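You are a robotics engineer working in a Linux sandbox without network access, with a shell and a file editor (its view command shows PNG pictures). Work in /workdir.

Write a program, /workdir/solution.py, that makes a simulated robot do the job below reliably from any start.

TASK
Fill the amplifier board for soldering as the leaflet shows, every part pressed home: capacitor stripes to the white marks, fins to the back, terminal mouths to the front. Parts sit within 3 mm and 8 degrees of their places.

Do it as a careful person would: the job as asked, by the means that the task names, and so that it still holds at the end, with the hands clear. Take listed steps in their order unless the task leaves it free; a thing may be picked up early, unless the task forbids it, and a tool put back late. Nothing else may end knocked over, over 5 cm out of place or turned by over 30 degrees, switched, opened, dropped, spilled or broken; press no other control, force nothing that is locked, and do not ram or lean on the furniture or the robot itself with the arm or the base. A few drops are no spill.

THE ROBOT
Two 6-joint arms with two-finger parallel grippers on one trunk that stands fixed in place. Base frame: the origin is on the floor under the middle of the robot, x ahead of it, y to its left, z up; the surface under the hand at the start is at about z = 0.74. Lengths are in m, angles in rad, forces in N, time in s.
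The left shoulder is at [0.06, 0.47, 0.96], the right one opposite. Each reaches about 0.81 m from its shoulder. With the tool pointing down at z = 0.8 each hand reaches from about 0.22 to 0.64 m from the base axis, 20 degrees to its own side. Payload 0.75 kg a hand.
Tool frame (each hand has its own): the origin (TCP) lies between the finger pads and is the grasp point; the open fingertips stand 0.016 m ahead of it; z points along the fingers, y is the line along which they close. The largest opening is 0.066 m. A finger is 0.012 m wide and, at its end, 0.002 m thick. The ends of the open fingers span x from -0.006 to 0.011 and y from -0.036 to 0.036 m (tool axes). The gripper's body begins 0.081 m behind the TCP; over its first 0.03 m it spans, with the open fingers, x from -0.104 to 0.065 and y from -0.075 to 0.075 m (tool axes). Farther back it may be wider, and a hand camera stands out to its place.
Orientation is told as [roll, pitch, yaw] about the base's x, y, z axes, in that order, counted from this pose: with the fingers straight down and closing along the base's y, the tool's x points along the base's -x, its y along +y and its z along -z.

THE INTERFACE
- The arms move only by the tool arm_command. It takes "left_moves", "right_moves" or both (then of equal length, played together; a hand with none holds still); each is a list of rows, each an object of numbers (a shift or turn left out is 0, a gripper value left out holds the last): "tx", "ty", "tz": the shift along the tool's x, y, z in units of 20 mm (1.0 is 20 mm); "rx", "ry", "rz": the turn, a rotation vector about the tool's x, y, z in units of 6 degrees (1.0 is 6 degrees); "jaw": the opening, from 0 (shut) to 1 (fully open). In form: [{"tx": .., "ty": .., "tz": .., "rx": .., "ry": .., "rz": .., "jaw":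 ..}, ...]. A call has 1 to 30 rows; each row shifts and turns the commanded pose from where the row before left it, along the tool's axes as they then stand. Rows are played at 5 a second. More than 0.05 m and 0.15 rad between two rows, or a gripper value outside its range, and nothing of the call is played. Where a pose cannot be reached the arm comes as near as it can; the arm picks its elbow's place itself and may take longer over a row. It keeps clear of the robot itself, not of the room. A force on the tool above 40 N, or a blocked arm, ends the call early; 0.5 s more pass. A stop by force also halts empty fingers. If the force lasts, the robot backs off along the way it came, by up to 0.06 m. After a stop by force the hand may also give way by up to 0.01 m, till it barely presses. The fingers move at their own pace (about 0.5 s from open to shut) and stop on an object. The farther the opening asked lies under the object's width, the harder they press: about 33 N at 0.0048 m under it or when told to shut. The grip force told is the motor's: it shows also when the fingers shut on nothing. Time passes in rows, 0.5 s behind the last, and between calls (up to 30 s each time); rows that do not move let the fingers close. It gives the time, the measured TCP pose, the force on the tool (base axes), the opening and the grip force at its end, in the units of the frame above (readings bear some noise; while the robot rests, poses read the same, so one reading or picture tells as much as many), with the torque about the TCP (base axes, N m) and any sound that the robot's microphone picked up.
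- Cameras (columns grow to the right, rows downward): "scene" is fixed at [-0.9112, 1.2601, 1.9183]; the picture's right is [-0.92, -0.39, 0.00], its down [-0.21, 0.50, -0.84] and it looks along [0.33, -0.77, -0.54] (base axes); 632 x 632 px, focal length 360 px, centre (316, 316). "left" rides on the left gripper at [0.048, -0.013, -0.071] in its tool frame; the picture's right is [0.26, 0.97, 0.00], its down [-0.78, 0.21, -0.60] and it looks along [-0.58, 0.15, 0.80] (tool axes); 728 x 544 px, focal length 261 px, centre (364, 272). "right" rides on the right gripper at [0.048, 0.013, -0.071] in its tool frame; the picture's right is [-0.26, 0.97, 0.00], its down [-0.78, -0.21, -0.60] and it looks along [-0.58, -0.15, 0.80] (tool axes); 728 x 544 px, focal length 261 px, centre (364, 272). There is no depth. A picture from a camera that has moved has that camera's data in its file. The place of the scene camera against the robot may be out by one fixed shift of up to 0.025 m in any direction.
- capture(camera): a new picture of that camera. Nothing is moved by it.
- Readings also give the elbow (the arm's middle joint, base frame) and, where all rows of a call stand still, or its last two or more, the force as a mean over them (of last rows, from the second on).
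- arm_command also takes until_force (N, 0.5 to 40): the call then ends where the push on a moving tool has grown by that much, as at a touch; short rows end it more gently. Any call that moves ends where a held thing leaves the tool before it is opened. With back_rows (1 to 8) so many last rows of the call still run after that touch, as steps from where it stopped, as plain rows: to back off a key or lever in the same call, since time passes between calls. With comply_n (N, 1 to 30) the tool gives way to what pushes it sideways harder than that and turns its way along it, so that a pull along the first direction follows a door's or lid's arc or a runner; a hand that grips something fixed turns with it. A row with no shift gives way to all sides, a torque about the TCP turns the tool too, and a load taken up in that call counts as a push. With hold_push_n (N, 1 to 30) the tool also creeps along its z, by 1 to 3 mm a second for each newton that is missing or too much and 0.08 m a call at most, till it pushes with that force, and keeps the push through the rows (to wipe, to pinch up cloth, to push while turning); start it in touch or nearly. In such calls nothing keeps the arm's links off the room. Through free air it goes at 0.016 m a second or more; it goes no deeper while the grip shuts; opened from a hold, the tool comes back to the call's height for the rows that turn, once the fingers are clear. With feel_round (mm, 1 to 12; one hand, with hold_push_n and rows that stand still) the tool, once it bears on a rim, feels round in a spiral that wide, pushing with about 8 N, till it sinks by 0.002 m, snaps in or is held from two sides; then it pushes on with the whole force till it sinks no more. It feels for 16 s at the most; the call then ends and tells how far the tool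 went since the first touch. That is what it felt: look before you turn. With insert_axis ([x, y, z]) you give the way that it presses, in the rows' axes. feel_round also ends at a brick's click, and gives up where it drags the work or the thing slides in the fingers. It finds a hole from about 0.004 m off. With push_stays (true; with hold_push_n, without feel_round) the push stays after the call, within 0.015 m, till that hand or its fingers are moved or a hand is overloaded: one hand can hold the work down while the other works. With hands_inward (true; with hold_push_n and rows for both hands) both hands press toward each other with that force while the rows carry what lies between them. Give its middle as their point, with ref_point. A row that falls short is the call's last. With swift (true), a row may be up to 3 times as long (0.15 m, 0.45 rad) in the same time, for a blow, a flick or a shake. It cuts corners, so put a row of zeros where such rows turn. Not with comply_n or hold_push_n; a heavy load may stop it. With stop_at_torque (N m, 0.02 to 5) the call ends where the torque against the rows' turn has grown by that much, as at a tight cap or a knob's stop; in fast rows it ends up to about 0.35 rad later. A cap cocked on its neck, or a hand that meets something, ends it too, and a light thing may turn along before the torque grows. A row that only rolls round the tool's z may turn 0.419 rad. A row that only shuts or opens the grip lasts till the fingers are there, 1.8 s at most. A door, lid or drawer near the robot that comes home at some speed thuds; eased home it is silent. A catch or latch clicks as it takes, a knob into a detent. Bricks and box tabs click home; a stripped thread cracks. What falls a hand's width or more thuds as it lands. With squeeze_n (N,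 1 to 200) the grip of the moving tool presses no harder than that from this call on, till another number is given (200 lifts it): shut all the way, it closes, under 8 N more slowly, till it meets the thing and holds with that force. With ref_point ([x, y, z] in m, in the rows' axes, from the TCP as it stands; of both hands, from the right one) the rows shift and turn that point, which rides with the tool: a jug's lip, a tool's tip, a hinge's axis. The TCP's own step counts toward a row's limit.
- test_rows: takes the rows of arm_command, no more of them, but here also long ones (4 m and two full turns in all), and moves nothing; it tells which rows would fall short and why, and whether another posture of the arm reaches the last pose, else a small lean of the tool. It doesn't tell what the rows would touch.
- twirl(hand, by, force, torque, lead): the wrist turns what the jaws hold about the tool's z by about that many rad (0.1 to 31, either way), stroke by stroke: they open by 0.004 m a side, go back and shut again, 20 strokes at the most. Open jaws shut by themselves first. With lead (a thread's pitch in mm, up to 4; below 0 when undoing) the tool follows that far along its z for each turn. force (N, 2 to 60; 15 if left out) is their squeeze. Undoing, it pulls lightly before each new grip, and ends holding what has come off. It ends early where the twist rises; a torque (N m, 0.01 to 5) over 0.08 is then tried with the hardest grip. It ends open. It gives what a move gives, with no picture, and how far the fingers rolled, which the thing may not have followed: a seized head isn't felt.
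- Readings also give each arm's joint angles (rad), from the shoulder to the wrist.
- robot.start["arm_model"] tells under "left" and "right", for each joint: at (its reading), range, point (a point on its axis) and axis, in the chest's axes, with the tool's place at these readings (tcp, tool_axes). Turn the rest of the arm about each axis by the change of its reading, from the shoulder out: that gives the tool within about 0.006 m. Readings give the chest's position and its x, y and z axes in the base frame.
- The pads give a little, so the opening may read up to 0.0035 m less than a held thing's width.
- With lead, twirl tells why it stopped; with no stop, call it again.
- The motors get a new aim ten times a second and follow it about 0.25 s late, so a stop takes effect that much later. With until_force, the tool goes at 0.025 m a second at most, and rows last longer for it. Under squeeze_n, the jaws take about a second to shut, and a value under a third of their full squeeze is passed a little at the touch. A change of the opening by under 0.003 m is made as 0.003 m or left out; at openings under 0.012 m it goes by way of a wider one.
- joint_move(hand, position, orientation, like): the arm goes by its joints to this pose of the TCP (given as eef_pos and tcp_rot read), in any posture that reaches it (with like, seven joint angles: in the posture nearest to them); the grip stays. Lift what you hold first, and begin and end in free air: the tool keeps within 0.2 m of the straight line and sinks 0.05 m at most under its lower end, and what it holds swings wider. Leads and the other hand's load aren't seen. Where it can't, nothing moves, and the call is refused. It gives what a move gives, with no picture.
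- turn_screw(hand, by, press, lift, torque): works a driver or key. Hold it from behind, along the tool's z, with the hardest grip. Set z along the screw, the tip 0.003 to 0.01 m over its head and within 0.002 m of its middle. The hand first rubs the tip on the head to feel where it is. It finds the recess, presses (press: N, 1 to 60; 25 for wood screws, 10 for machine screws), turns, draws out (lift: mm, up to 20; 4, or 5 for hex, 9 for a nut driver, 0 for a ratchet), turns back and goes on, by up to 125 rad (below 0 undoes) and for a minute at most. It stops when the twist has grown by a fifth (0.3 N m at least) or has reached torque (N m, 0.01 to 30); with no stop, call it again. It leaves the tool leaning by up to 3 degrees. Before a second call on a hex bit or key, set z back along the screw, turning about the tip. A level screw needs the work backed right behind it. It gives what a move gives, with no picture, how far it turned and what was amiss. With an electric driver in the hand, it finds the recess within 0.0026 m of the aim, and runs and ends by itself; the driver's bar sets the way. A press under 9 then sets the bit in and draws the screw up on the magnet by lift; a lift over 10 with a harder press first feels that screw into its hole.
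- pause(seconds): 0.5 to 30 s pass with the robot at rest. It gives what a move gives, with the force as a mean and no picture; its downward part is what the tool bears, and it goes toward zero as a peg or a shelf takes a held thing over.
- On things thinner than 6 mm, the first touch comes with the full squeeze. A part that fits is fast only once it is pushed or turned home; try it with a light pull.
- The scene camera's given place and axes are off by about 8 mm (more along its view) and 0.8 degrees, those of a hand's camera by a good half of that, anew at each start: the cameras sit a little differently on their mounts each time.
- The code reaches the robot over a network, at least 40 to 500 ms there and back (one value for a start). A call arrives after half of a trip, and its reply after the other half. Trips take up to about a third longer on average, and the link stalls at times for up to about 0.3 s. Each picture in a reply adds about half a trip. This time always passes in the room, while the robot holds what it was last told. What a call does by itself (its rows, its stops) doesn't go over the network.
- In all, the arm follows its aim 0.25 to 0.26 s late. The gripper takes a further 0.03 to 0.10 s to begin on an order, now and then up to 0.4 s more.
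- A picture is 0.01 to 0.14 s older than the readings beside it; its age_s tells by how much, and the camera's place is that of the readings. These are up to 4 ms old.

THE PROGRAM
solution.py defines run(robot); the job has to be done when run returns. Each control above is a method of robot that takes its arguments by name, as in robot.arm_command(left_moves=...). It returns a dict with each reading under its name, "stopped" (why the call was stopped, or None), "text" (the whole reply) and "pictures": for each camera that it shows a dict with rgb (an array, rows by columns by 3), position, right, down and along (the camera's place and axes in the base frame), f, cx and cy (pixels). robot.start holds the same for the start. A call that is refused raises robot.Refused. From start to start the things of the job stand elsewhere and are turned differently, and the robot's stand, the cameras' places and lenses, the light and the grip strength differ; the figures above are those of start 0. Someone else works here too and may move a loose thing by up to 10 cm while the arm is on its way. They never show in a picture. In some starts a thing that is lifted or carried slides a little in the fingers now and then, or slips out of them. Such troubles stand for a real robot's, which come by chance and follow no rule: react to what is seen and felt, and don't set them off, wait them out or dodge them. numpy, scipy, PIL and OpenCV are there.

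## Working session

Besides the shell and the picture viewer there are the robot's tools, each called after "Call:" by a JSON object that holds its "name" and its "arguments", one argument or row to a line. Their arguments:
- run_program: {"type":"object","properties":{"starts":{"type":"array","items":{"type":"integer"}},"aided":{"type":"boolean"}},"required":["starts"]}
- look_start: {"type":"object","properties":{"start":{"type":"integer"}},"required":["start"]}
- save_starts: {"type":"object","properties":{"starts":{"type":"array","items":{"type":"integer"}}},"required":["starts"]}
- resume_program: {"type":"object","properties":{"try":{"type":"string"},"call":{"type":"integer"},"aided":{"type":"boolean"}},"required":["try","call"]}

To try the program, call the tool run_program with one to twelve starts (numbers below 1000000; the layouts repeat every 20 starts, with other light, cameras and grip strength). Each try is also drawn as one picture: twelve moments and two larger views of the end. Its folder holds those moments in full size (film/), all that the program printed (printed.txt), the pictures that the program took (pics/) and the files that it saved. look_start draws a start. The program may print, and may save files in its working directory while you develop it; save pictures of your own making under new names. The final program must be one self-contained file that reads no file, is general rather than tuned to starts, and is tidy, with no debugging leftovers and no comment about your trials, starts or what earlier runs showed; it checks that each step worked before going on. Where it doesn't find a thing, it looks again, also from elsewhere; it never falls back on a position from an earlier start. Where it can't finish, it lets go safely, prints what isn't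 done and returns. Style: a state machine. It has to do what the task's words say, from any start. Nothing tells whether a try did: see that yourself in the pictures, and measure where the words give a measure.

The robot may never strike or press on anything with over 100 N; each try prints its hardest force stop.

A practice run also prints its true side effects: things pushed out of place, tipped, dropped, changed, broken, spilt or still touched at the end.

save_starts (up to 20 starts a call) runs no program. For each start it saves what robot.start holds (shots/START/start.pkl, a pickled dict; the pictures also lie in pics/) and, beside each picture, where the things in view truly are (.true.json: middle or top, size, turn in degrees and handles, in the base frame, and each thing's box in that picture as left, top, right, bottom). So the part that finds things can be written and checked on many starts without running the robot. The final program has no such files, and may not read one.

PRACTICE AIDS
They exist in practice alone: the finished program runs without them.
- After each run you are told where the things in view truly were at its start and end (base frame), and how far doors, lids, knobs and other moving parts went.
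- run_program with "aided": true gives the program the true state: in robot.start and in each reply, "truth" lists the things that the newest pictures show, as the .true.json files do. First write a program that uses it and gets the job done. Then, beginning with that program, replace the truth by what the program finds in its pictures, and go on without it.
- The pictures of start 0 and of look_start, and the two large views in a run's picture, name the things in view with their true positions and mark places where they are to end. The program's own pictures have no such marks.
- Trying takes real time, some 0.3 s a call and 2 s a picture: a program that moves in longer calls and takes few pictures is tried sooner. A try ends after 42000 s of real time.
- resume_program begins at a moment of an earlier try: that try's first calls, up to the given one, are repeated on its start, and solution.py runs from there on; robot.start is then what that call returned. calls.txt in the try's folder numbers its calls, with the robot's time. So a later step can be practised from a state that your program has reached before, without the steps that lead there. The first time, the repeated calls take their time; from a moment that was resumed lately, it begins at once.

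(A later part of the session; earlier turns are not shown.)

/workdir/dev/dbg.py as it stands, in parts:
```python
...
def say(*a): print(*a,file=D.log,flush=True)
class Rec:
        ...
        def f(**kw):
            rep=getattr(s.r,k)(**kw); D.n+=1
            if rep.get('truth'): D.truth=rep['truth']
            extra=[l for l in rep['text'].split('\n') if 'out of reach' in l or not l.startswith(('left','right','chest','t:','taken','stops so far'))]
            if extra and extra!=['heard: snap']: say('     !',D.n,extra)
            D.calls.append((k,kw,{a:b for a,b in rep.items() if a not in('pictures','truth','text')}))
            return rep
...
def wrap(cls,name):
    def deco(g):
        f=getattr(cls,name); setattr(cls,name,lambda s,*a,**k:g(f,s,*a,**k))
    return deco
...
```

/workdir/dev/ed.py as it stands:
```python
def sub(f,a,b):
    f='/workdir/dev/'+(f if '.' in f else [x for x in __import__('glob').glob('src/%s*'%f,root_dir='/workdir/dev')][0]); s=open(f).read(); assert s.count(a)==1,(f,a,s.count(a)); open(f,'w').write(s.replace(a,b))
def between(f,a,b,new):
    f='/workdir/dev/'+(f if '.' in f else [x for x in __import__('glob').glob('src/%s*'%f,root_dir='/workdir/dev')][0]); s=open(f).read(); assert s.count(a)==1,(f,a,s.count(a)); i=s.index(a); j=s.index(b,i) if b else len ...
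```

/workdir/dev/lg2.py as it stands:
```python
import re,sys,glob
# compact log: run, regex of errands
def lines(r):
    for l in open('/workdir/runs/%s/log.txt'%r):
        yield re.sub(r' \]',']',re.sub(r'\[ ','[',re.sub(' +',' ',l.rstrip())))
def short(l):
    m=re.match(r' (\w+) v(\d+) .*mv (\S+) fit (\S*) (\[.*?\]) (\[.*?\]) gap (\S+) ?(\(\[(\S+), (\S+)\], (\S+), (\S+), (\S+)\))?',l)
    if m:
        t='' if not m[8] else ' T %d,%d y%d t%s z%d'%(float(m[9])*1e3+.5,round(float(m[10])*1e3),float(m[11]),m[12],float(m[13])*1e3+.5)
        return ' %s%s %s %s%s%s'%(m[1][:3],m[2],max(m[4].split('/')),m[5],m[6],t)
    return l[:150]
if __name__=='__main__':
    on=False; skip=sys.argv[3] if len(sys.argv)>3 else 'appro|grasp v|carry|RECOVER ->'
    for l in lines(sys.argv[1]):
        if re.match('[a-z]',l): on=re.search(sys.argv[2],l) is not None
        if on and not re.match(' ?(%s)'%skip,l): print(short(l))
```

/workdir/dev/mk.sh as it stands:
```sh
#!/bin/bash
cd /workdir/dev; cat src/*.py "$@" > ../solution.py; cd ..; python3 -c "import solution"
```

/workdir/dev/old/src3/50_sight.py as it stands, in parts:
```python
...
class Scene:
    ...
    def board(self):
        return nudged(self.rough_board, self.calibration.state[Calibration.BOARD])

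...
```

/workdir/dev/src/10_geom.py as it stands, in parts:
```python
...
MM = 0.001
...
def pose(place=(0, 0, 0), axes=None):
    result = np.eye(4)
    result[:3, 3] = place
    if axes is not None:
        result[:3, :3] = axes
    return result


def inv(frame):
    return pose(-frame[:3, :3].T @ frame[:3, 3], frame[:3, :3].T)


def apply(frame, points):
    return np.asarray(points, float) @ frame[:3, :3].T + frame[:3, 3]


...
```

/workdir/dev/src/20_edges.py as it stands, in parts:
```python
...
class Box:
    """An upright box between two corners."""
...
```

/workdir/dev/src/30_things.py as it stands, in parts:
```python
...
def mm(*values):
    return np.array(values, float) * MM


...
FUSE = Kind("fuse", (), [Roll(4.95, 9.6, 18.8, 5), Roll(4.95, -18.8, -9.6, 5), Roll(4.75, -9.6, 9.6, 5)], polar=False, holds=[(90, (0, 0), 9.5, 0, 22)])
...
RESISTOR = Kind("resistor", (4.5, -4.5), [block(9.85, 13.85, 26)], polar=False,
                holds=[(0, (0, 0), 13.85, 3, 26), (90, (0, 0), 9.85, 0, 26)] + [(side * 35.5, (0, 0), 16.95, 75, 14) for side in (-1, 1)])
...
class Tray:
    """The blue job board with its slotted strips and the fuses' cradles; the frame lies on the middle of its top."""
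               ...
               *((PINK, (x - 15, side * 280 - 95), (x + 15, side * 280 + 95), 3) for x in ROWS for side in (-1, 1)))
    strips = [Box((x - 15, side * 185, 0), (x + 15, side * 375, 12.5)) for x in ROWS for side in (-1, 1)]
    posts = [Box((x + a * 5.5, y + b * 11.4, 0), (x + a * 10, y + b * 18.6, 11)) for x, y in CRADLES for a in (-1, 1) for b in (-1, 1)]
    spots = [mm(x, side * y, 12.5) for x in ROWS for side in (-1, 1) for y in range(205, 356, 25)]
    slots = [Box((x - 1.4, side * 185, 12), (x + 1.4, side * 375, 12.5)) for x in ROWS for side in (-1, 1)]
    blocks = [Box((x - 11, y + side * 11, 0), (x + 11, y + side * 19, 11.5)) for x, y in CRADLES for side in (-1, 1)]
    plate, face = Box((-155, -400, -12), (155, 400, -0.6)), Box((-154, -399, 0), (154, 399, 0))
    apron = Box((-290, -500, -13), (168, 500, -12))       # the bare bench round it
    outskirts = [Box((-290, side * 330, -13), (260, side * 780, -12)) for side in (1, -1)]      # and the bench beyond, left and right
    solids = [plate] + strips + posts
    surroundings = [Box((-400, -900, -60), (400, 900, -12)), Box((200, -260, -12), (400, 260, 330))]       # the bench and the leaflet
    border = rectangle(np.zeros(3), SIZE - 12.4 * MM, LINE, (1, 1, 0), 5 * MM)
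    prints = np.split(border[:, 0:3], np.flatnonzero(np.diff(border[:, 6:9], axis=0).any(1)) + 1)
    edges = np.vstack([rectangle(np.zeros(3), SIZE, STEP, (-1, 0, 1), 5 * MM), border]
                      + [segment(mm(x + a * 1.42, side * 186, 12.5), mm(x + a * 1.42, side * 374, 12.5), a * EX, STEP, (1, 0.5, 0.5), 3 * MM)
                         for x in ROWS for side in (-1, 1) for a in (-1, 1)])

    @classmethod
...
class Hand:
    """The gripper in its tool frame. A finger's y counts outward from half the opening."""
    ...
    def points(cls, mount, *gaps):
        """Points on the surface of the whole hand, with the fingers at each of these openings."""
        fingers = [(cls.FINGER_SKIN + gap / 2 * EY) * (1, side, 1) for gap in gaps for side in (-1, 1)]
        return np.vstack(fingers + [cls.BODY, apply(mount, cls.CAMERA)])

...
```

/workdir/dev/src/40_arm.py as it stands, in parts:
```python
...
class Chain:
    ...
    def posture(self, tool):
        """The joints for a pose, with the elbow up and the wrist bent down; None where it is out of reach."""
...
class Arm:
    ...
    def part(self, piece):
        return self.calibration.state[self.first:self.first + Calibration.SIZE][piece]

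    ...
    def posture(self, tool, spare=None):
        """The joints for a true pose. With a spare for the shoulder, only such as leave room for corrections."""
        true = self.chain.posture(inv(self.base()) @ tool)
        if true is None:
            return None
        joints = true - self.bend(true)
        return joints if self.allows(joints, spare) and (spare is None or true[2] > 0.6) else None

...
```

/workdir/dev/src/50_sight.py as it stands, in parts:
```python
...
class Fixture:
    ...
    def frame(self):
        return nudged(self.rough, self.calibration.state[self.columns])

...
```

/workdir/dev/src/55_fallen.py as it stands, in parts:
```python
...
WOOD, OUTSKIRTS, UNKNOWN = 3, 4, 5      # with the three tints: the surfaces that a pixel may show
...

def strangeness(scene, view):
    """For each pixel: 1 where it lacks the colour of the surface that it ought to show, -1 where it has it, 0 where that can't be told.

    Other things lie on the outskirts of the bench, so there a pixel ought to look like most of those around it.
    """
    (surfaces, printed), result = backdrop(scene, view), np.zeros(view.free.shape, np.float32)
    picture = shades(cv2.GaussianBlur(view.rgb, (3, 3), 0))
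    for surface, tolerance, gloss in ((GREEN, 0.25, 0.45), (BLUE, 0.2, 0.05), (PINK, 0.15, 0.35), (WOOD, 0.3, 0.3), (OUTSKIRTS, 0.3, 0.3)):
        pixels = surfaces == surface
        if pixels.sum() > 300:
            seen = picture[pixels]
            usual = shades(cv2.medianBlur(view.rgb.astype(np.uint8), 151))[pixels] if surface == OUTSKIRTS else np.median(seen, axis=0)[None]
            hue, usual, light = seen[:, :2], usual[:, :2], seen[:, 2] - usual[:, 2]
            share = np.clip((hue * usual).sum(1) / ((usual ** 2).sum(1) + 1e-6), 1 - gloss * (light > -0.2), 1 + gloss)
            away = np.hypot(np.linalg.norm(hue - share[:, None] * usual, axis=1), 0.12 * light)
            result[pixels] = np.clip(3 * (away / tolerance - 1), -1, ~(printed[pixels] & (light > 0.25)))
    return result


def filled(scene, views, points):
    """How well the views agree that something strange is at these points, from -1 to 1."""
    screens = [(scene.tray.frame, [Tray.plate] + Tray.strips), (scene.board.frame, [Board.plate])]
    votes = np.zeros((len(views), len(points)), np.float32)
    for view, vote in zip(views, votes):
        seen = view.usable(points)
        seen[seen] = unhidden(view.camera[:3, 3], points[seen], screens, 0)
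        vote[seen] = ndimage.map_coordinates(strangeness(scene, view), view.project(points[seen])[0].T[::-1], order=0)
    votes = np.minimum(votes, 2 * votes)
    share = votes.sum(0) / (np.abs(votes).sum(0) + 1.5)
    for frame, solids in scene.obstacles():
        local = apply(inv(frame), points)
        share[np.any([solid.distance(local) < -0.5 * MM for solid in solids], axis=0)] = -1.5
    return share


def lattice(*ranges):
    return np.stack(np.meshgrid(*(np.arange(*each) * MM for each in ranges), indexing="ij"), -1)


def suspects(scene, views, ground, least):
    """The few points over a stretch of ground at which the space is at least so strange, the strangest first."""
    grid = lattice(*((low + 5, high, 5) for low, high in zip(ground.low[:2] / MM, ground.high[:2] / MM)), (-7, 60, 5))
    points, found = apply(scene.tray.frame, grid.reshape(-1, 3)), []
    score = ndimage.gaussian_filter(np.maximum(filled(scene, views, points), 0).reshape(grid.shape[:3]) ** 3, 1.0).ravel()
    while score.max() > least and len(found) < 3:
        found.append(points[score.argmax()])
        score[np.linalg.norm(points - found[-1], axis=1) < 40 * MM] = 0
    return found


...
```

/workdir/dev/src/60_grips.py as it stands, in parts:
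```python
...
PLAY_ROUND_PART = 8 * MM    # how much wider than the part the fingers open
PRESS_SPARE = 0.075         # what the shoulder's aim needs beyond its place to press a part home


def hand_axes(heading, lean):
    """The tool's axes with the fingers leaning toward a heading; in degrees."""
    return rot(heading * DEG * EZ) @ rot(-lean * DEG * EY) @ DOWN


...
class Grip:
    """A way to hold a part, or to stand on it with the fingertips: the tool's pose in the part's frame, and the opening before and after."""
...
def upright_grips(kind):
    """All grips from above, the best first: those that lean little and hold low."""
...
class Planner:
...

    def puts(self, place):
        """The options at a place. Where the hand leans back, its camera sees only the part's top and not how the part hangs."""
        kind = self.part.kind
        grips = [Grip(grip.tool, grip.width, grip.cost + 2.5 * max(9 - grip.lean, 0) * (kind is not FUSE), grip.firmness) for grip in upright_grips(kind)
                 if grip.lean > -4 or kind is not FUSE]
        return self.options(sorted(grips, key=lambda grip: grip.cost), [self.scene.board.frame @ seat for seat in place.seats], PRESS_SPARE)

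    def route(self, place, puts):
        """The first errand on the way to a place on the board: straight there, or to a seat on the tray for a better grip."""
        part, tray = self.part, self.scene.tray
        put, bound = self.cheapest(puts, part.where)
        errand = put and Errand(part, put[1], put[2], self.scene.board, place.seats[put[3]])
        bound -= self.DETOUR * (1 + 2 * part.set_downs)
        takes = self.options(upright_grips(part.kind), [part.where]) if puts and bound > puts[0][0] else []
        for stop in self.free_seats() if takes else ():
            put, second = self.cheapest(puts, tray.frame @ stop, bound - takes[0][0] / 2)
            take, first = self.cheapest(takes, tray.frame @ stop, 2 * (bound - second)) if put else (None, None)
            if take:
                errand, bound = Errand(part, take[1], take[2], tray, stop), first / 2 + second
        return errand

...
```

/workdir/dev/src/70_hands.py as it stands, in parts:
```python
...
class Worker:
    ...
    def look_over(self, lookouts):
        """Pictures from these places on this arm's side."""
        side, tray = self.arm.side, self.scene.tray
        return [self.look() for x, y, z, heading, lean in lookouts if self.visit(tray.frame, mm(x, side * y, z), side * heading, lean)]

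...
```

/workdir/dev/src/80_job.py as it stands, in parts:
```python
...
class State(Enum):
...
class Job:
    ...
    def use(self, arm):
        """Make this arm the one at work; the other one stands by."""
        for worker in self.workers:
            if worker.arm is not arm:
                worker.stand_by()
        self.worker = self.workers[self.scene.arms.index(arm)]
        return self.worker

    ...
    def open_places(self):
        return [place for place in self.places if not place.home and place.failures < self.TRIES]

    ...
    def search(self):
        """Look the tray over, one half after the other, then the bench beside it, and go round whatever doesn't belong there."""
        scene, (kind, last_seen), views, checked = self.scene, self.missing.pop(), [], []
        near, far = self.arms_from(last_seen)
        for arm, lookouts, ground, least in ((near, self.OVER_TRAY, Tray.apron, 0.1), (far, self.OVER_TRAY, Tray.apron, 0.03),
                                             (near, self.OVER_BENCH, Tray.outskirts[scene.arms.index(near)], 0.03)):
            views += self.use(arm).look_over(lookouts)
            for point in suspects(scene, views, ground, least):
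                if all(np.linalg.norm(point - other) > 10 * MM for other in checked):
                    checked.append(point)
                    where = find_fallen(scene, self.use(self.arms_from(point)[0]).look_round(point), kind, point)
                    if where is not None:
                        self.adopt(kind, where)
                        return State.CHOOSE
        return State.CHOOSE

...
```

```bash
cd /workdir/dev && cp -r src old/v32 && cat > /tmp/e.py <<'EOF'
from ed import *
sub('60','''PRESS_SPARE = 0.075         # what the shoulder's aim needs beyond its place to press a part home
''','''PRESS_SPARE = 0.075         # what the shoulder's aim needs beyond its place to press a part home
START_SPARE = 0.045         # and to start its pins in their holes
''')
between('60','    def puts(self, place):','    def route(self','''    def puts(self, place):
        """The options at a place. Where the hand leans back, its camera sees only the part's top and not how the part hangs.

        At the end of its reach the arm can only start the pins, and leaves the rest to the fingertips.
        """
        kind, frames, options = self.part.kind, [self.scene.board.frame @ seat for seat in place.seats], []
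        for spare, cost, firmness in ((PRESS_SPARE, 0, np.inf), (START_SPARE, 25, 14)):
            grips = [Grip(grip.tool, grip.width, grip.cost + cost + 2.5 * max(9 - grip.lean, 0) * (kind is not FUSE), min(grip.firmness, firmness))
                     for grip in upright_grips(kind) if grip.lean > -4 or kind is not FUSE]
            options += [option for option in self.options(sorted(grips, key=lambda grip: grip.cost), frames, spare)
                        if spare == PRESS_SPARE or option[1].posture(frames[option[3]] @ option[2].tool, PRESS_SPARE) is None]
        return sorted(options, key=lambda option: option[0])

''')
sub('30','''    outskirts = [Box((-290, side * 330, -13), (260, side * 780, -12)) for side in (1, -1)]      # and the bench beyond, left and right
''','''    outskirts = [Box((-290, side * 360, -13), (260, side * 800, -12)) for side in (1, -1)]      # and the bench beyond, left and right
    over_apron = Box((-285, -480, -7), (172, 482, 60))      # the spaces in which a fallen part is sought
    over_outskirts = [Box((-285, side * 380, -7), (250, side * 770, 10)) for side in (1, -1)]
''')
sub('55','''def strangeness(scene, view):
    """For each pixel: 1 where it lacks the colour of the surface that it ought to show, -1 where it has it, 0 where that can't be told.

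    Other things lie on the outskirts of the bench, so there a pixel ought to look like most of those around it.
''','''def strangeness(scene, view, far_out):
    """For each pixel: 1 where it lacks the colour of the surface that it ought to show, -1 where it has it, 0 where that can't be told.

    The outskirts of the bench count only in a search far out. Other things lie there, so a pixel ought to look like most of those around it.
''')
sub('55','''        if pixels.sum() > 300:
''','''        if pixels.sum() > 300 and (far_out or surface != OUTSKIRTS):
''')
sub('55','''    votes = np.zeros((len(views), len(points)), np.float32)
''','''    votes = np.zeros((len(views), len(points)), np.float32)
    far_out = abs(apply(inv(scene.tray.frame), points.mean(0))[1]) > 450 * MM
''')
sub('55','strangeness(scene, view), view','strangeness(scene, view, far_out), view')
between('55','def suspects(','    points, found =','''def suspects(scene, views, space, least, count):
    """At most so many points at which a space is at least so strange, the strangest first."""
    grid = lattice(*((low, high, 5) for low, high in zip(space.low / MM, space.high / MM)))
''')
sub('55','len(found) < 3:','len(found) < count:')
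between('80','        for arm, lookouts, ground, least in','                if all(np.linalg.norm(point - other)','''        for arm, lookouts, space, least, count in ((near, self.OVER_TRAY, Tray.over_apron, 0.1, 3), (far, self.OVER_TRAY, Tray.over_apron, 0.03, 3),
                                                   (near, self.OVER_BENCH, Tray.over_outskirts[scene.arms.index(near)], 0.03, 7)):
            views += self.use(arm).look_over(lookouts)
            for point in suspects(scene, views, space, least, count):
''')
EOF
cat ed.py; PYTHONPATH=. python3 /tmp/e.py; diff -r old/v32 src | grep -c '^[<>]'; grep -n "def route" -B3 -A1 src/60_grips.py; grep -n "def suspects" -A5 src/55_fallen.py; time ./py pl2.py
```

```text
def sub(f,a,b):
    f='/workdir/dev/'+(f if '.' in f else [x for x in __import__('glob').glob('src/%s*'%f,root_dir='/workdir/dev')][0]); s=open(f).read(); assert s.count(a)==1,(f,a,s.count(a)); open(f,'w').write(s.replace(a,b))
def between(f,a,b,new):
    f='/workdir/dev/'+(f if '.' in f else [x for x in __import__('glob').glob('src/%s*'%f,root_dir='/workdir/dev')][0]); s=open(f).read(); assert s.count(a)==1,(f,a,s.count(a)); i=s.index(a); j=s.index(b,i) if b else len(s); open(f,'w').write(s[:i]+new+s[j:])
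44
217-                        if spare == PRESS_SPARE or option[1].posture(frames[option[3]] @ option[2].tool, PRESS_SPARE) is None]
218-        return sorted(options, key=lambda option: option[0])
219-
220:    def route(self, place, puts):
221-        """The first errand on the way to a place on the board: straight there, or to a seat on the tray for a better grip."""
79:def suspects(scene, views, space, least, count):
80-    """At most so many points at which a space is at least so strange, the strangest first."""
81-    grid = lattice(*((low, high, 5) for low, high in zip(space.low / MM, space.high / MM)))
82-    points, found = apply(scene.tray.frame, grid.reshape(-1, 3)), []
83-    score = ndimage.gaussian_filter(np.maximum(filled(scene, views, points), 0).reshape(grid.shape[:3]) ** 3, 1.0).ravel()
84-    while score.max() > least and len(found) < count:
fuse              [-0.04  0.11] [0.46 0.04] left heading  -90 lean   9 h  5 w 10 -> [0.53 0.11] 1.0 costs 9 0 9 t 1
      push left heading   -0 lean   9 h 15 w  9 25 181
fuse              [-0.04  0.06] [ 0.46 -0.04] left heading  -90 lean  24 h  6 w 10 -> [0.46 0.04] 1.0 costs 24 19 6 t 1
fuse              [-0.04  0.06] [0.46 0.04] left heading  -90 lean  18 h  6 w 10 -> [0.53 0.06] 1.0 costs 18 1 18 t 0
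      push left heading   -0 lean  21 h 16 w  9 37 140
terminal block    [-0.04 -0.08] [ 0.49 -0.21] right heading   -0 lean  15 h 13 w 20 -> [ 0.53 -0.08] 1.0 costs 21 0 0 t 2
      push right heading   -0 lean  15 h 24 w  9 27 156
terminal block    [-0.04 -0.12] [ 0.56 -0.28] right heading   90 lean   9 h  9 w 13 -> [ 0.53 -0.12] 1.0 costs 9 4 1 t 1
      push right heading   -0 lean   9 h 24 w  9 19 197
relay             [ 0.04 -0.11] [ 0.64 -0.28] right heading   -0 lean  -9 h  9 w 29 -> [ 0.56 -0.3 ] 1.0 costs 15 4 0 t 2
relay             [ 0.04 -0.11] [ 0.56 -0.3 ] right heading   -0 lean  33 h 17 w 29 -> [ 0.62 -0.11] 1.0 costs 42 1 0 t 1
      push right heading   15 lean  27 h 31 w 14 33 72
rectifier         [0.   0.11] [0.49 0.35] left heading  -90 lean  30 h 13 w  6 -> [0.57 0.11] 1.0 costs 33 1 2 t 1
      push left heading   -0 lean  21 h 27 w 14 21 77
coil              [ 0.   -0.11] [ 0.56 -0.21] right heading   30 lean  18 h 13 w 18 -> [ 0.57 -0.11] 1.0 costs 21 0 0 t 27
      push right heading   -0 lean  21 h 27 w  9 31 125
coil              [-0.04 -0.05] [0.56 0.35] left heading  -50 lean  36 h 13 w 18 -> [ 0.53 -0.05] 1.0 costs 39 1 3 t 15
      push right heading   15 lean  21 h 27 w  9 35 162
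resistor          [ 0. -0.] [0.49 0.21] left heading   -0 lean  54 h 13 w 14 -> [ 0.57 -0.  ] 1.0 costs 85 1 10 t 8
      push right heading   30 lean  36 h 32 w  5 64 90
resistor          [0.   0.03] [0.56 0.28] left heading   -0 lean  45 h 13 w 14 -> [0.57 0.03] 1.0 costs 51 1 3 t 5
      push left heading  -15 lean  36 h 32 w  5 59 95
resistor          [ 0.   -0.03] [ 0.49 -0.28] right heading   -0 lean  42 h 13 w 14 -> [ 0.57 -0.03] 1.0 costs 48 1 3 t 3
      push right heading   30 lean  30 h 32 w  5 57 94
resistor          [ 0.   -0.07] [ 0.56 -0.35] right heading   -0 lean  30 h 13 w 14 -> [ 0.57 -0.07] 1.0 costs 36 0 6 t 2
      push right heading   15 lean  27 h 32 w  5 50 102
slim capacitor    [0.   0.06] [0.49 0.28] left heading  -50 lean  24 h 13 w 13 -> [0.57 0.06] 1.0 costs 27 1 2 t 12
      push left heading  -15 lean  27 h 30 w  5 50 101
slim capacitor    [-0.04 -0.01] [ 0.49 -0.35] right heading   60 lean  24 h 13 w 13 -> [ 0.53 -0.01] 1.0 costs 27 1 2 t 7
      push right heading   15 lean  27 h 30 w  5 53 155
medium capacitor  [0.04 0.02] [0.56 0.21] left heading  -50 lean  42 h 21 w 18 -> [0.62 0.02] 1.0 costs 52 1 3 t 15
      push left heading  -30 lean  42 h 37 w  9 61 41
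medium capacitor  [-0.04  0.02] [ 0.64 -0.35] right heading   60 lean  33 h 17 w 18 -> [0.53 0.02] 1.0 costs 39 1 0 t 12
      push left heading  -15 lean  27 h 37 w  9 43 157
transistor        [ 0.04 -0.02] [0.64 0.28] left heading   -0 lean  12 h 13 w 24 -> [0.41 0.04] 1.0 costs 18 2 1 t 3
transistor        [ 0.04 -0.02] [0.41 0.04] right heading   41 lean  39 h 13 w 25 -> [ 0.61 -0.02] 1.0 costs 57 0 12 t 1
      push right heading   15 lean  51 h 37 w  5 74 35
transistor        [ 0.04 -0.06] [ 0.64 -0.21] right heading   -0 lean  42 h 13 w 24 -> [ 0.61 -0.06] 1.0 costs 48 1 9 t 1
      push right heading   -0 lean  48 h 37 w 14 49 49
big capacitor     [0.04 0.07] [0.64 0.35] left heading  -50 lean  -6 h  9 w 30 -> [0.56 0.35] 1.0 costs 9 1 0 t 36
big capacitor     [0.04 0.07] [0.64 0.21] left heading  -30 lean  33 h 13 w 30 -> [0.62 0.07] 1.0 costs 36 0 2 t 18
      push left heading  -15 lean  36 h 47 w 14 43 50
big capacitor     [0.04 0.11] [0.56 0.35] left heading  -20 lean  27 h 13 w 30 -> [0.62 0.11] 1.0 costs 30 0 0 t 10
      push left heading   -0 lean  33 h 47 w 14 33 81
real	3m14.720s
user	3m14.568s
sys	0m0.068s
```

```bash
cd /workdir/dev && cat > /tmp/e.py <<'EOF'
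from ed import *
between('60','    def puts(self, place):','    def route(self','''    def puts(self, place):
        """The options at a place. Where the hand leans back, its camera sees only the part's top and not how the part hangs."""
        kind, frames = self.part.kind, [self.scene.board.frame @ seat for seat in place.seats]
        grips = sorted((Grip(grip.tool, grip.width, grip.cost + 2.5 * max(9 - grip.lean, 0) * (kind is not FUSE), grip.firmness)
                        for grip in upright_grips(kind) if grip.lean > -4 or kind is not FUSE), key=lambda grip: grip.cost)
        options = self.options(grips, frames, PRESS_SPARE)
        if not options or options[0][0] > 100:      # a better grip may have just the reach to start the pins, for the fingertips to do the rest
            options += self.options([Grip(grip.tool, grip.width, grip.cost + 10, 14) for grip in grips], frames, START_SPARE)
        return sorted(options, key=lambda option: option[0])

''')
EOF
PYTHONPATH=. python3 /tmp/e.py; cat > hook_res.py <<'EOF'
@wrap(Job,'choose')
def _(f,s):
    if len(s.places)==20:
        s.places=[p for p in s.places if p.kind is RESISTOR][:1]
        for arm in s.scene.arms:
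            g=pose(mm(0,-3,21),hand_axes(0,57))@pose(-Hand.PAD); q=arm.posture(s.scene.board.frame@g); say('spare',arm.name,None if q is None else round(1.22-q[1],3))
    return f(s) if s.open_places() else State.FINISH
EOF
./mk.sh dbg.py hook_res.py
```

```text
(no output)
```

Call:
{"name": "run_program", "arguments": {
  "starts": [328,332,342,225,224,312,204,205,4,5],
  "aided": true
}}

```text
start 328: the program ran to its end; ended at 155 s after 92 calls; force stops 0; side effects: none; picture: runs/034_start328/film.png
truly, at the start (base frame, m): big capacitor middle [0.64, 0.21, 0.782], turned -90.0 degrees; big capacitor middle [0.64, 0.35, 0.782], turned 90.0 degrees; medium capacitor middle [0.565, 0.21, 0.777], turned -90.0 degrees; medium capacitor middle [0.64, -0.35, 0.777], turned -90.0 degrees; slim capacitor middle [0.49, 0.28, 0.773], turned 90.0 degrees; slim capacitor middle [0.49, -0.35, 0.773], turned -90.0 degrees; cement resistor middle [0.49, 0.21, 0.774], turned -90.0 degrees; cement resistor middle [0.565, 0.28, 0.774], turned -90.0 degrees; cement resistor middle [0.49, -0.28, 0.774], turned -90.0 degrees; cement resistor middle [0.565, -0.35, 0.774], turned -90.0 degrees; copper coil middle [0.565, 0.35, 0.772], turned -90.0 degrees; copper coil middle [0.565, -0.21, 0.772], turned -90.0 degrees; finned transistor middle [0.645, 0.28, 0.777], turned -90.0 degrees; finned transistor middle [0.645, -0.21, 0.777], turned -90.0 degrees; speaker relay middle [0.64, -0.28, 0.774], turned 90.0 degrees; bridge rectifier middle [0.49, 0.35, 0.772], turned -90.0 degrees
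truly, at the end (base frame, m): big capacitor middle [0.64, 0.21, 0.782], turned -90.0 degrees; big capacitor middle [0.64, 0.35, 0.782], turned 90.0 degrees; medium capacitor middle [0.64, -0.35, 0.777], turned -90.0 degrees; slim capacitor middle [0.49, 0.28, 0.773], turned 90.0 degrees; slim capacitor middle [0.49, -0.35, 0.773], turned -90.0 degrees; cement resistor middle [0.49, 0.21, 0.774], turned -90.0 degrees; cement resistor middle [0.565, -0.35, 0.774], turned -90.0 degrees; finned transistor middle [0.645, -0.21, 0.777], turned -90.0 degrees; bridge rectifier middle [0.49, 0.35, 0.772], turned -90.0 degrees; terminal block middle [0.49, -0.21, 0.771], turned -90.0 degrees; cartridge fuse middle [0.459, 0.045, 0.764], turned -90.0 degrees; cartridge fuse middle [0.459, -0.045, 0.764], turned -90.0 degrees
All parts are pressed home.
calls 92 time 274

start 332: the program ran to its end; ended at 178 s after 92 calls; force stops 0; side effects: none; picture: runs/034_start332/film.png
truly, at the start (base frame, m): big capacitor middle [0.64, 0.21, 0.782], turned -90.0 degrees; big capacitor middle [0.64, 0.35, 0.782], turned 90.0 degrees; medium capacitor middle [0.565, 0.21, 0.777], turned -90.0 degrees; medium capacitor middle [0.64, -0.35, 0.777], turned -90.0 degrees; slim capacitor middle [0.49, 0.28, 0.773], turned 90.0 degrees; cement resistor middle [0.49, 0.21, 0.774], turned -90.0 degrees; cement resistor middle [0.565, 0.28, 0.774], turned -90.0 degrees; cement resistor middle [0.49, -0.28, 0.774], turned -90.0 degrees; cement resistor middle [0.565, -0.35, 0.774], turned -90.0 degrees; copper coil middle [0.565, 0.35, 0.772], turned -90.0 degrees; copper coil middle [0.565, -0.21, 0.772], turned -90.0 degrees; finned transistor middle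 [0.645, 0.28, 0.777], turned -90.0 degrees; finned transistor middle [0.645, -0.21, 0.777], turned -90.0 degrees; speaker relay middle [0.64, -0.28, 0.774], turned 90.0 degrees; terminal block middle [0.49, -0.21, 0.771], turned -90.0 degrees; terminal block middle [0.565, -0.28, 0.771], turned 90.0 degrees
truly, at the end (base frame, m): big capacitor middle [0.64, 0.21, 0.782], turned -90.0 degrees; big capacitor middle [0.64, 0.35, 0.782], turned 90.0 degrees; medium capacitor middle [0.64, -0.35, 0.777], turned -90.0 degrees; slim capacitor middle [0.49, 0.28, 0.773], turned 90.0 degrees; slim capacitor middle [0.49, -0.35, 0.773], turned -90.0 degrees; cement resistor middle [0.49, 0.21, 0.774], turned -90.0 degrees; cement resistor middle [0.565, 0.28, 0.774], turned -90.0 degrees; cement resistor middle [0.565, -0.35, 0.774], turned -90.0 degrees; finned transistor middle [0.645, -0.21, 0.777], turned -90.0 degrees; speaker relay middle [0.64, -0.28, 0.774], turned 90.0 degrees; bridge rectifier middle [0.49, 0.35, 0.772], turned -90.0 degrees; terminal block middle [0.49, -0.21, 0.771], turned -90.0 degrees; terminal block middle [0.565, -0.28, 0.771], turned 90.0 degrees; cartridge fuse middle [0.459, 0.045, 0.764], turned -90.0 degrees; cartridge fuse middle [0.459, -0.045, 0.764], turned -90.0 degrees
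All parts are pressed home.
calls 92 time 287

start 342: the program ran to its end; ended at 159 s after 100 calls; force stops 0; side effects: none; picture: runs/034_start342/film.png
truly, at the start (base frame, m): big capacitor middle [0.64, 0.21, 0.782], turned -90.0 degrees; big capacitor middle [0.64, 0.35, 0.782], turned 90.0 degrees; medium capacitor middle [0.565, 0.21, 0.777], turned -90.0 degrees; medium capacitor middle [0.64, -0.35, 0.777], turned -90.0 degrees; slim capacitor middle [0.49, 0.28, 0.773], turned 90.0 degrees; cement resistor middle [0.49, 0.21, 0.774], turned -90.0 degrees; cement resistor middle [0.565, 0.28, 0.774], turned -90.0 degrees; cement resistor middle [0.49, -0.28, 0.774], turned -90.0 degrees; copper coil middle [0.565, 0.35, 0.772], turned -90.0 degrees; copper coil middle [0.565, -0.21, 0.772], turned -90.0 degrees; finned transistor middle [0.645, 0.28, 0.777], turned -90.0 degrees; finned transistor middle [0.645, -0.21, 0.777], turned -90.0 degrees; speaker relay middle [0.64, -0.28, 0.774], turned 90.0 degrees; bridge rectifier middle [0.49, 0.35, 0.772], turned -90.0 degrees; terminal block middle [0.49, -0.21, 0.771], turned -90.0 degrees; terminal block middle [0.565, -0.28, 0.771], turned 90.0 degrees
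truly, at the end (base frame, m): big capacitor middle [0.64, 0.21, 0.782], turned -90.0 degrees; big capacitor middle [0.64, 0.35, 0.782], turned 90.0 degrees; medium capacitor middle [0.64, -0.35, 0.777], turned -90.0 degrees; slim capacitor middle [0.49, -0.35, 0.773], turned -90.0 degrees; cement resistor middle [0.574, -0.003, 0.802], turned -90.0 degrees; cement resistor middle [0.565, -0.35, 0.774], turned -90.0 degrees; finned transistor middle [0.645, 0.28, 0.777], turned -90.0 degrees; finned transistor middle [0.645, -0.21, 0.777], turned -90.0 degrees; speaker relay middle [0.64, -0.28, 0.774], turned 90.0 degrees; terminal block middle [0.49, -0.21, 0.771], turned -90.0 degrees; cartridge fuse middle [0.459, -0.045, 0.764], turned -90.0 degrees
All parts are pressed home.
calls 100 time 290

start 225: the program ran to its end; ended at 169 s after 109 calls; force stops 0; side effects: none; picture: runs/034_start225/film.png
truly, at the start (base frame, m): big capacitor middle [0.64, 0.21, 0.782], turned -90.0 degrees; big capacitor middle [0.64, 0.35, 0.782], turned 90.0 degrees; medium capacitor middle [0.565, 0.21, 0.777], turned -90.0 degrees; medium capacitor middle [0.64, -0.35, 0.777], turned -90.0 degrees; slim capacitor middle [0.49, 0.28, 0.773], turned 90.0 degrees; cement resistor middle [0.49, 0.21, 0.774], turned -90.0 degrees; cement resistor middle [0.565, 0.28, 0.774], turned -90.0 degrees; cement resistor middle [0.49, -0.28, 0.774], turned -90.0 degrees; copper coil middle [0.565, 0.35, 0.772], turned -90.0 degrees; copper coil middle [0.565, -0.21, 0.772], turned -90.0 degrees; finned transistor middle [0.645, 0.28, 0.777], turned -90.0 degrees; finned transistor middle [0.645, -0.21, 0.777], turned -90.0 degrees; speaker relay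 middle [0.64, -0.28, 0.774], turned 90.0 degrees; bridge rectifier middle [0.49, 0.35, 0.772], turned -90.0 degrees; terminal block middle [0.49, -0.21, 0.771], turned -90.0 degrees; terminal block middle [0.565, -0.28, 0.771], turned 90.0 degrees
truly, at the end (base frame, m): big capacitor middle [0.64, 0.21, 0.782], turned -90.0 degrees; big capacitor middle [0.64, 0.35, 0.782], turned 90.0 degrees; medium capacitor middle [0.64, -0.35, 0.777], turned -90.0 degrees; slim capacitor middle [0.49, 0.28, 0.773], turned 90.0 degrees; slim capacitor middle [0.49, -0.35, 0.773], turned -90.0 degrees; cement resistor middle [0.49, 0.21, 0.774], turned -90.0 degrees; cement resistor middle [0.565, -0.35, 0.774], turned -90.0 degrees; finned transistor middle [0.645, 0.28, 0.777], turned -90.0 degrees; finned transistor middle [0.645, -0.21, 0.777], turned -90.0 degrees; speaker relay middle [0.64, -0.28, 0.774], turned 90.0 degrees; bridge rectifier middle [0.49, 0.35, 0.772], turned -90.0 degrees; terminal block middle [0.49, -0.21, 0.771], turned -90.0 degrees; cartridge fuse middle [0.459, 0.045, 0.764], turned -90.0 degrees; cartridge fuse middle [0.459, -0.045, 0.764], turned -90.0 degrees
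All parts are pressed home.
calls 109 time 312

start 224: the program ran to its end; ended at 166 s after 99 calls; force stops 0; side effects: none; picture: runs/034_start224/film.png
truly, at the start (base frame, m): big capacitor middle [0.64, 0.21, 0.782], turned -90.0 degrees; big capacitor middle [0.64, 0.35, 0.782], turned 90.0 degrees; medium capacitor middle [0.565, 0.21, 0.777], turned -90.0 degrees; medium capacitor middle [0.64, -0.35, 0.777], turned -90.0 degrees; slim capacitor middle [0.49, 0.28, 0.773], turned 90.0 degrees; cement resistor middle [0.49, 0.21, 0.774], turned -90.0 degrees; cement resistor middle [0.565, 0.28, 0.774], turned -90.0 degrees; cement resistor middle [0.49, -0.28, 0.774], turned -90.0 degrees; copper coil middle [0.565, 0.35, 0.772], turned -90.0 degrees; copper coil middle [0.565, -0.21, 0.772], turned -90.0 degrees; finned transistor middle [0.645, 0.28, 0.777], turned -90.0 degrees; finned transistor middle [0.645, -0.21, 0.777], turned -90.0 degrees; speaker relay middle [0.64, -0.28, 0.774], turned 90.0 degrees; bridge rectifier middle [0.49, 0.35, 0.772], turned -90.0 degrees; terminal block middle [0.49, -0.21, 0.771], turned -90.0 degrees; terminal block middle [0.565, -0.28, 0.771], turned 90.0 degrees
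truly, at the end (base frame, m): big capacitor middle [0.64, 0.21, 0.782], turned -90.0 degrees; big capacitor middle [0.64, 0.35, 0.782], turned 90.0 degrees; medium capacitor middle [0.565, 0.21, 0.777], turned -90.0 degrees; medium capacitor middle [0.64, -0.35, 0.777], turned -90.0 degrees; slim capacitor middle [0.49, 0.28, 0.773], turned 90.0 degrees; slim capacitor middle [0.49, -0.35, 0.773], turned -90.0 degrees; cement resistor middle [0.49, 0.21, 0.774], turned -90.0 degrees; cement resistor middle [0.565, 0.28, 0.774], turned -90.0 degrees; cement resistor middle [0.565, -0.35, 0.774], turned -90.0 degrees; finned transistor middle [0.645, 0.28, 0.777], turned -90.0 degrees; finned transistor middle [0.645, -0.21, 0.777], turned -90.0 degrees; speaker relay middle [0.64, -0.28, 0.774], turned 90.0 degrees; bridge rectifier middle [0.49, 0.35, 0.772], turned -90.0 degrees; cartridge fuse middle [0.459, 0.045, 0.764], turned -90.0 degrees; cartridge fuse middle [0.459, -0.045, 0.764], turned -90.0 degrees
All parts are pressed home.
calls 99 time 280

start 312: the program ran to its end; ended at 153 s after 94 calls; force stops 0; side effects: none; picture: runs/034_start312/film.png
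truly, at the start (base frame, m): big capacitor middle [0.64, 0.21, 0.782], turned -90.0 degrees; big capacitor middle [0.64, 0.35, 0.782], turned 90.0 degrees; medium capacitor middle [0.565, 0.21, 0.777], turned -90.0 degrees; medium capacitor middle [0.64, -0.35, 0.777], turned -90.0 degrees; slim capacitor middle [0.49, 0.28, 0.773], turned 90.0 degrees; cement resistor middle [0.49, 0.21, 0.774], turned -90.0 degrees; cement resistor middle [0.565, 0.28, 0.774], turned -90.0 degrees; cement resistor middle [0.49, -0.28, 0.774], turned -90.0 degrees; copper coil middle [0.565, 0.35, 0.772], turned -90.0 degrees; copper coil middle [0.565, -0.21, 0.772], turned -90.0 degrees; finned transistor middle [0.645, 0.28, 0.777], turned -90.0 degrees; finned transistor middle [0.645, -0.21, 0.777], turned -90.0 degrees; speaker relay middle [0.64, -0.28, 0.774], turned 90.0 degrees; bridge rectifier middle [0.49, 0.35, 0.772], turned -90.0 degrees; terminal block middle [0.49, -0.21, 0.771], turned -90.0 degrees; terminal block middle [0.565, -0.28, 0.771], turned 90.0 degrees
truly, at the end (base frame, m): big capacitor middle [0.64, 0.21, 0.782], turned -90.0 degrees; big capacitor middle [0.64, 0.35, 0.782], turned 90.0 degrees; medium capacitor middle [0.64, -0.35, 0.777], turned -90.0 degrees; slim capacitor middle [0.49, 0.28, 0.773], turned 90.0 degrees; slim capacitor middle [0.49, -0.35, 0.773], turned -90.0 degrees; cement resistor middle [0.565, 0.28, 0.774], turned -90.0 degrees; cement resistor middle [0.565, -0.35, 0.774], turned -90.0 degrees; finned transistor middle [0.645, 0.28, 0.777], turned -90.0 degrees; finned transistor middle [0.645, -0.21, 0.777], turned -90.0 degrees; speaker relay middle [0.64, -0.28, 0.774], turned 90.0 degrees; bridge rectifier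 middle [0.49, 0.35, 0.772], turned -90.0 degrees; terminal block middle [0.49, -0.21, 0.771], turned -90.0 degrees; cartridge fuse middle [0.459, 0.045, 0.764], turned -90.0 degrees; cartridge fuse middle [0.459, -0.045, 0.764], turned -90.0 degrees
All parts are pressed home.
calls 94 time 270

start 204: the program ran to its end; ended at 203 s after 108 calls; force stops 0; side effects: none; picture: runs/034_start204/film.png
truly, at the start (base frame, m): big capacitor middle [0.64, 0.21, 0.782], turned -90.0 degrees; big capacitor middle [0.64, 0.35, 0.782], turned 90.0 degrees; medium capacitor middle [0.565, 0.21, 0.777], turned -90.0 degrees; medium capacitor middle [0.64, -0.35, 0.777], turned -90.0 degrees; slim capacitor middle [0.49, 0.28, 0.773], turned 90.0 degrees; cement resistor middle [0.49, 0.21, 0.774], turned -90.0 degrees; cement resistor middle [0.565, 0.28, 0.774], turned -90.0 degrees; cement resistor middle [0.49, -0.28, 0.774], turned -90.0 degrees; cement resistor middle [0.565, -0.35, 0.774], turned -90.0 degrees; copper coil middle [0.565, 0.35, 0.772], turned -90.0 degrees; copper coil middle [0.565, -0.21, 0.772], turned -90.0 degrees; finned transistor middle [0.645, 0.28, 0.777], turned -90.0 degrees; finned transistor middle [0.645, -0.21, 0.777], turned -90.0 degrees; speaker relay middle [0.64, -0.28, 0.774], turned 90.0 degrees; bridge rectifier middle [0.49, 0.35, 0.772], turned -90.0 degrees; terminal block middle [0.49, -0.21, 0.771], turned -90.0 degrees
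truly, at the end (base frame, m): big capacitor middle [0.64, 0.21, 0.782], turned -90.0 degrees; big capacitor middle [0.64, 0.35, 0.782], turned 90.0 degrees; medium capacitor middle [0.64, -0.35, 0.777], turned -90.0 degrees; slim capacitor middle [0.49, 0.28, 0.773], turned 90.0 degrees; slim capacitor middle [0.49, -0.35, 0.773], turned -90.0 degrees; cement resistor middle [0.49, 0.21, 0.774], turned -90.0 degrees; cement resistor middle [0.565, -0.35, 0.774], turned -90.0 degrees; finned transistor middle [0.645, 0.28, 0.777], turned -90.0 degrees; finned transistor middle [0.645, -0.21, 0.777], turned -90.0 degrees; bridge rectifier middle [0.49, 0.35, 0.772], turned -90.0 degrees; terminal block middle [0.49, -0.21, 0.771], turned -90.0 degrees; cartridge fuse middle [0.459, 0.045, 0.764], turned -90.0 degrees; cartridge fuse middle [0.459, -0.045, 0.764], turned -90.0 degrees
All parts are pressed home.
calls 108 time 341

start 205: the program ran to its end; ended at 220 s after 134 calls; force stops 0; side effects: none; picture: runs/034_start205/film.png
truly, at the start (base frame, m): big capacitor middle [0.64, 0.21, 0.782], turned -90.0 degrees; big capacitor middle [0.64, 0.35, 0.782], turned 90.0 degrees; medium capacitor middle [0.565, 0.21, 0.777], turned -90.0 degrees; medium capacitor middle [0.64, -0.35, 0.777], turned -90.0 degrees; slim capacitor middle [0.49, 0.28, 0.773], turned 90.0 degrees; cement resistor middle [0.49, 0.21, 0.774], turned -90.0 degrees; cement resistor middle [0.565, 0.28, 0.774], turned -90.0 degrees; cement resistor middle [0.49, -0.28, 0.774], turned -90.0 degrees; cement resistor middle [0.565, -0.35, 0.774], turned -90.0 degrees; copper coil middle [0.565, 0.35, 0.772], turned -90.0 degrees; copper coil middle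 [0.565, -0.21, 0.772], turned -90.0 degrees; finned transistor middle [0.645, 0.28, 0.777], turned -90.0 degrees; finned transistor middle [0.645, -0.21, 0.777], turned -90.0 degrees; speaker relay middle [0.64, -0.28, 0.774], turned 90.0 degrees; bridge rectifier middle [0.49, 0.35, 0.772], turned -90.0 degrees; terminal block middle [0.49, -0.21, 0.771], turned -90.0 degrees
truly, at the end (base frame, m): big capacitor middle [0.64, 0.21, 0.782], turned -90.0 degrees; big capacitor middle [0.64, 0.35, 0.782], turned 90.0 degrees; medium capacitor middle [0.64, -0.35, 0.777], turned -90.0 degrees; slim capacitor middle [0.49, 0.28, 0.773], turned 90.0 degrees; slim capacitor middle [0.49, -0.35, 0.773], turned -90.0 degrees; cement resistor middle [0.49, 0.21, 0.774], turned -90.0 degrees; cement resistor middle [0.565, -0.35, 0.774], turned -90.0 degrees; finned transistor middle [0.645, 0.28, 0.777], turned -90.0 degrees; finned transistor middle [0.645, -0.21, 0.777], turned -90.0 degrees; speaker relay middle [0.64, -0.28, 0.774], turned 90.0 degrees; bridge rectifier middle [0.49, 0.35, 0.772], turned -90.0 degrees; terminal block middle [0.49, -0.21, 0.771], turned -90.0 degrees; cartridge fuse middle [0.459, 0.045, 0.764], turned -90.0 degrees; cartridge fuse middle [0.459, -0.045, 0.764], turned -90.0 degrees
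All parts are pressed home.
calls 134 time 400

start 4: the program ran to its end; ended at 180 s after 113 calls; force stops 0; side effects: none; picture: runs/034_start4/film.png
truly, at the start (base frame, m): big capacitor middle [0.64, 0.21, 0.782], turned -90.0 degrees; big capacitor middle [0.64, 0.35, 0.782], turned 90.0 degrees; medium capacitor middle [0.565, 0.21, 0.777], turned -90.0 degrees; medium capacitor middle [0.64, -0.35, 0.777], turned -90.0 degrees; slim capacitor middle [0.49, 0.28, 0.773], turned 90.0 degrees; cement resistor middle [0.49, 0.21, 0.774], turned -90.0 degrees; cement resistor middle [0.565, 0.28, 0.774], turned -90.0 degrees; cement resistor middle [0.49, -0.28, 0.774], turned -90.0 degrees; copper coil middle [0.565, 0.35, 0.772], turned -90.0 degrees; copper coil middle [0.565, -0.21, 0.772], turned -90.0 degrees; finned transistor middle [0.645, 0.28, 0.777], turned -90.0 degrees; finned transistor middle [0.645, -0.21, 0.777], turned -90.0 degrees; speaker relay middle [0.64, -0.28, 0.774], turned 90.0 degrees; bridge rectifier middle [0.49, 0.35, 0.772], turned -90.0 degrees; terminal block middle [0.49, -0.21, 0.771], turned -90.0 degrees; terminal block middle [0.565, -0.28, 0.771], turned 90.0 degrees
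truly, at the end (base frame, m): big capacitor middle [0.64, 0.21, 0.782], turned -90.0 degrees; big capacitor middle [0.64, 0.35, 0.782], turned 90.0 degrees; medium capacitor middle [0.565, 0.21, 0.777], turned -90.0 degrees; medium capacitor middle [0.64, -0.35, 0.777], turned -90.0 degrees; slim capacitor middle [0.49, 0.28, 0.773], turned 90.0 degrees; slim capacitor middle [0.49, -0.35, 0.773], turned -90.0 degrees; cement resistor middle [0.49, 0.21, 0.774], turned -90.0 degrees; cement resistor middle [0.565, 0.28, 0.774], turned -90.0 degrees; cement resistor middle [0.565, -0.35, 0.774], turned -90.0 degrees; copper coil middle [0.565, 0.35, 0.772], turned -90.0 degrees; finned transistor middle [0.645, 0.28, 0.777], turned -90.0 degrees; finned transistor middle [0.645, -0.21, 0.777], turned -90.0 degrees; speaker relay middle [0.64, -0.28, 0.774], turned 90.0 degrees; bridge rectifier middle [0.49, 0.35, 0.772], turned -90.0 degrees; terminal block middle [0.49, -0.21, 0.771], turned -90.0 degrees; cartridge fuse middle [0.459, 0.045, 0.764], turned -90.0 degrees
All parts are pressed home.
calls 113 time 316

start 5: the program ran to its end; ended at 163 s after 88 calls; force stops 0; side effects: none; picture: runs/034_start5/film.png
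truly, at the start (base frame, m): big capacitor middle [0.64, 0.21, 0.782], turned -90.0 degrees; big capacitor middle [0.64, 0.35, 0.782], turned 90.0 degrees; medium capacitor middle [0.565, 0.21, 0.777], turned -90.0 degrees; medium capacitor middle [0.64, -0.35, 0.777], turned -90.0 degrees; slim capacitor middle [0.49, 0.28, 0.773], turned 90.0 degrees; cement resistor middle [0.49, 0.21, 0.774], turned -90.0 degrees; cement resistor middle [0.565, 0.28, 0.774], turned -90.0 degrees; cement resistor middle [0.49, -0.28, 0.774], turned -90.0 degrees; copper coil middle [0.565, 0.35, 0.772], turned -90.0 degrees; copper coil middle [0.565, -0.21, 0.772], turned -90.0 degrees; finned transistor middle [0.645, 0.28, 0.777], turned -90.0 degrees; finned transistor middle [0.645, -0.21, 0.777], turned -90.0 degrees; speaker relay middle [0.64, -0.28, 0.774], turned 90.0 degrees; bridge rectifier middle [0.49, 0.35, 0.772], turned -90.0 degrees; terminal block middle [0.49, -0.21, 0.771], turned -90.0 degrees; terminal block middle [0.565, -0.28, 0.771], turned 90.0 degrees
truly, at the end (base frame, m): big capacitor middle [0.64, 0.21, 0.782], turned -90.0 degrees; big capacitor middle [0.64, 0.35, 0.782], turned 90.0 degrees; medium capacitor middle [0.64, -0.35, 0.777], turned -90.0 degrees; slim capacitor middle [0.49, 0.28, 0.773], turned 90.0 degrees; slim capacitor middle [0.49, -0.35, 0.773], turned -90.0 degrees; cement resistor middle [0.49, 0.21, 0.774], turned -90.0 degrees; cement resistor middle [0.565, 0.28, 0.774], turned -90.0 degrees; cement resistor middle [0.565, -0.35, 0.774], turned -90.0 degrees; finned transistor middle [0.645, -0.21, 0.777], turned -90.0 degrees; speaker relay middle [0.64, -0.28, 0.774], turned 90.0 degrees; bridge rectifier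 middle [0.49, 0.35, 0.772], turned -90.0 degrees; terminal block middle [0.49, -0.21, 0.771], turned -90.0 degrees; terminal block middle [0.565, -0.28, 0.771], turned 90.0 degrees; cartridge fuse middle [0.459, 0.045, 0.764], turned -90.0 degrees; cartridge fuse middle [0.459, -0.045, 0.764], turned -90.0 degrees
All parts are pressed home.
calls 88 time 265
```

```bash
cd /workdir/dev && for r in $(ls ../runs | grep 034_); do echo -n "${r:9} "; grep -h ^spare ../runs/$r/log.txt | awk '{printf "%s ",$3}';  ./py lg2.py $r "resistor .0. -3\.\]" | grep -E "^resistor|land|inse |push h|TROU" | sed -E 's/resistor [^ ]+ [^ ]+ [^ ]+ [^ ]+ //; s/ call .*//; s/land \[[^]]*\] calls ([0-9]+).*/L\1/; s/:[-0-9.]+,[-0-9.]+,/:/g' | tr '\n' ' '; echo; done
```

```text
204 0.059 0.094 right hd -0 ln 54 h 13 -> board  L25  inse 5:3.1(10) 10:-0.5(14)S 
205 0.063 0.088 right hd -0 ln 54 h 17 -> board  L19  inse 5:6.5(12) 10:6.5(18)  L5  inse 5:6.8(11) 10:6.8(17)  L11  inse 5:5.3(10) 10:3.0(13) 14:-0.1(17)S 
224 0.057 0.095 right hd -0 ln 54 h 13 -> board  L15  inse 5:4.0(8) 10:-0.1(11)S 
225 0.065 0.088 right hd -0 ln 54 h 17 -> board  L27  inse 5:5.6(9) 10:0.1(12)S 
312 0.054 0.12 right hd -0 ln 51 h 13 -> board  L8  inse 5:6.1(9) 10:2.8(12) 14:-0.9(16)S 
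328 0.042 0.114 right hd -0 ln 51 h 13 -> board  L6  inse 5:4.3(8) 10:2.2(14) 14:-0.6(18)S 
332 0.053 0.12 right hd -0 ln 51 h 13 -> board  L5  inse 5:4.1(7) 10:-0.7(12)S 
342 0.099 0.132 left hd -0 ln 54 h 13 -> board  L20  inse 5:4.8(7) 10:-0.7(9)S 
4 0.057 0.096 right hd -0 ln 54 h 13 -> board  L26  inse 5:5.3(8) 10:3.2(12) 14:0.1(18)S 
5 0.064 0.087 right hd -0 ln 54 h 17 -> board  L3  inse 5:6.1(6) 10:3.6(12) 14:0.8(19)S 
```

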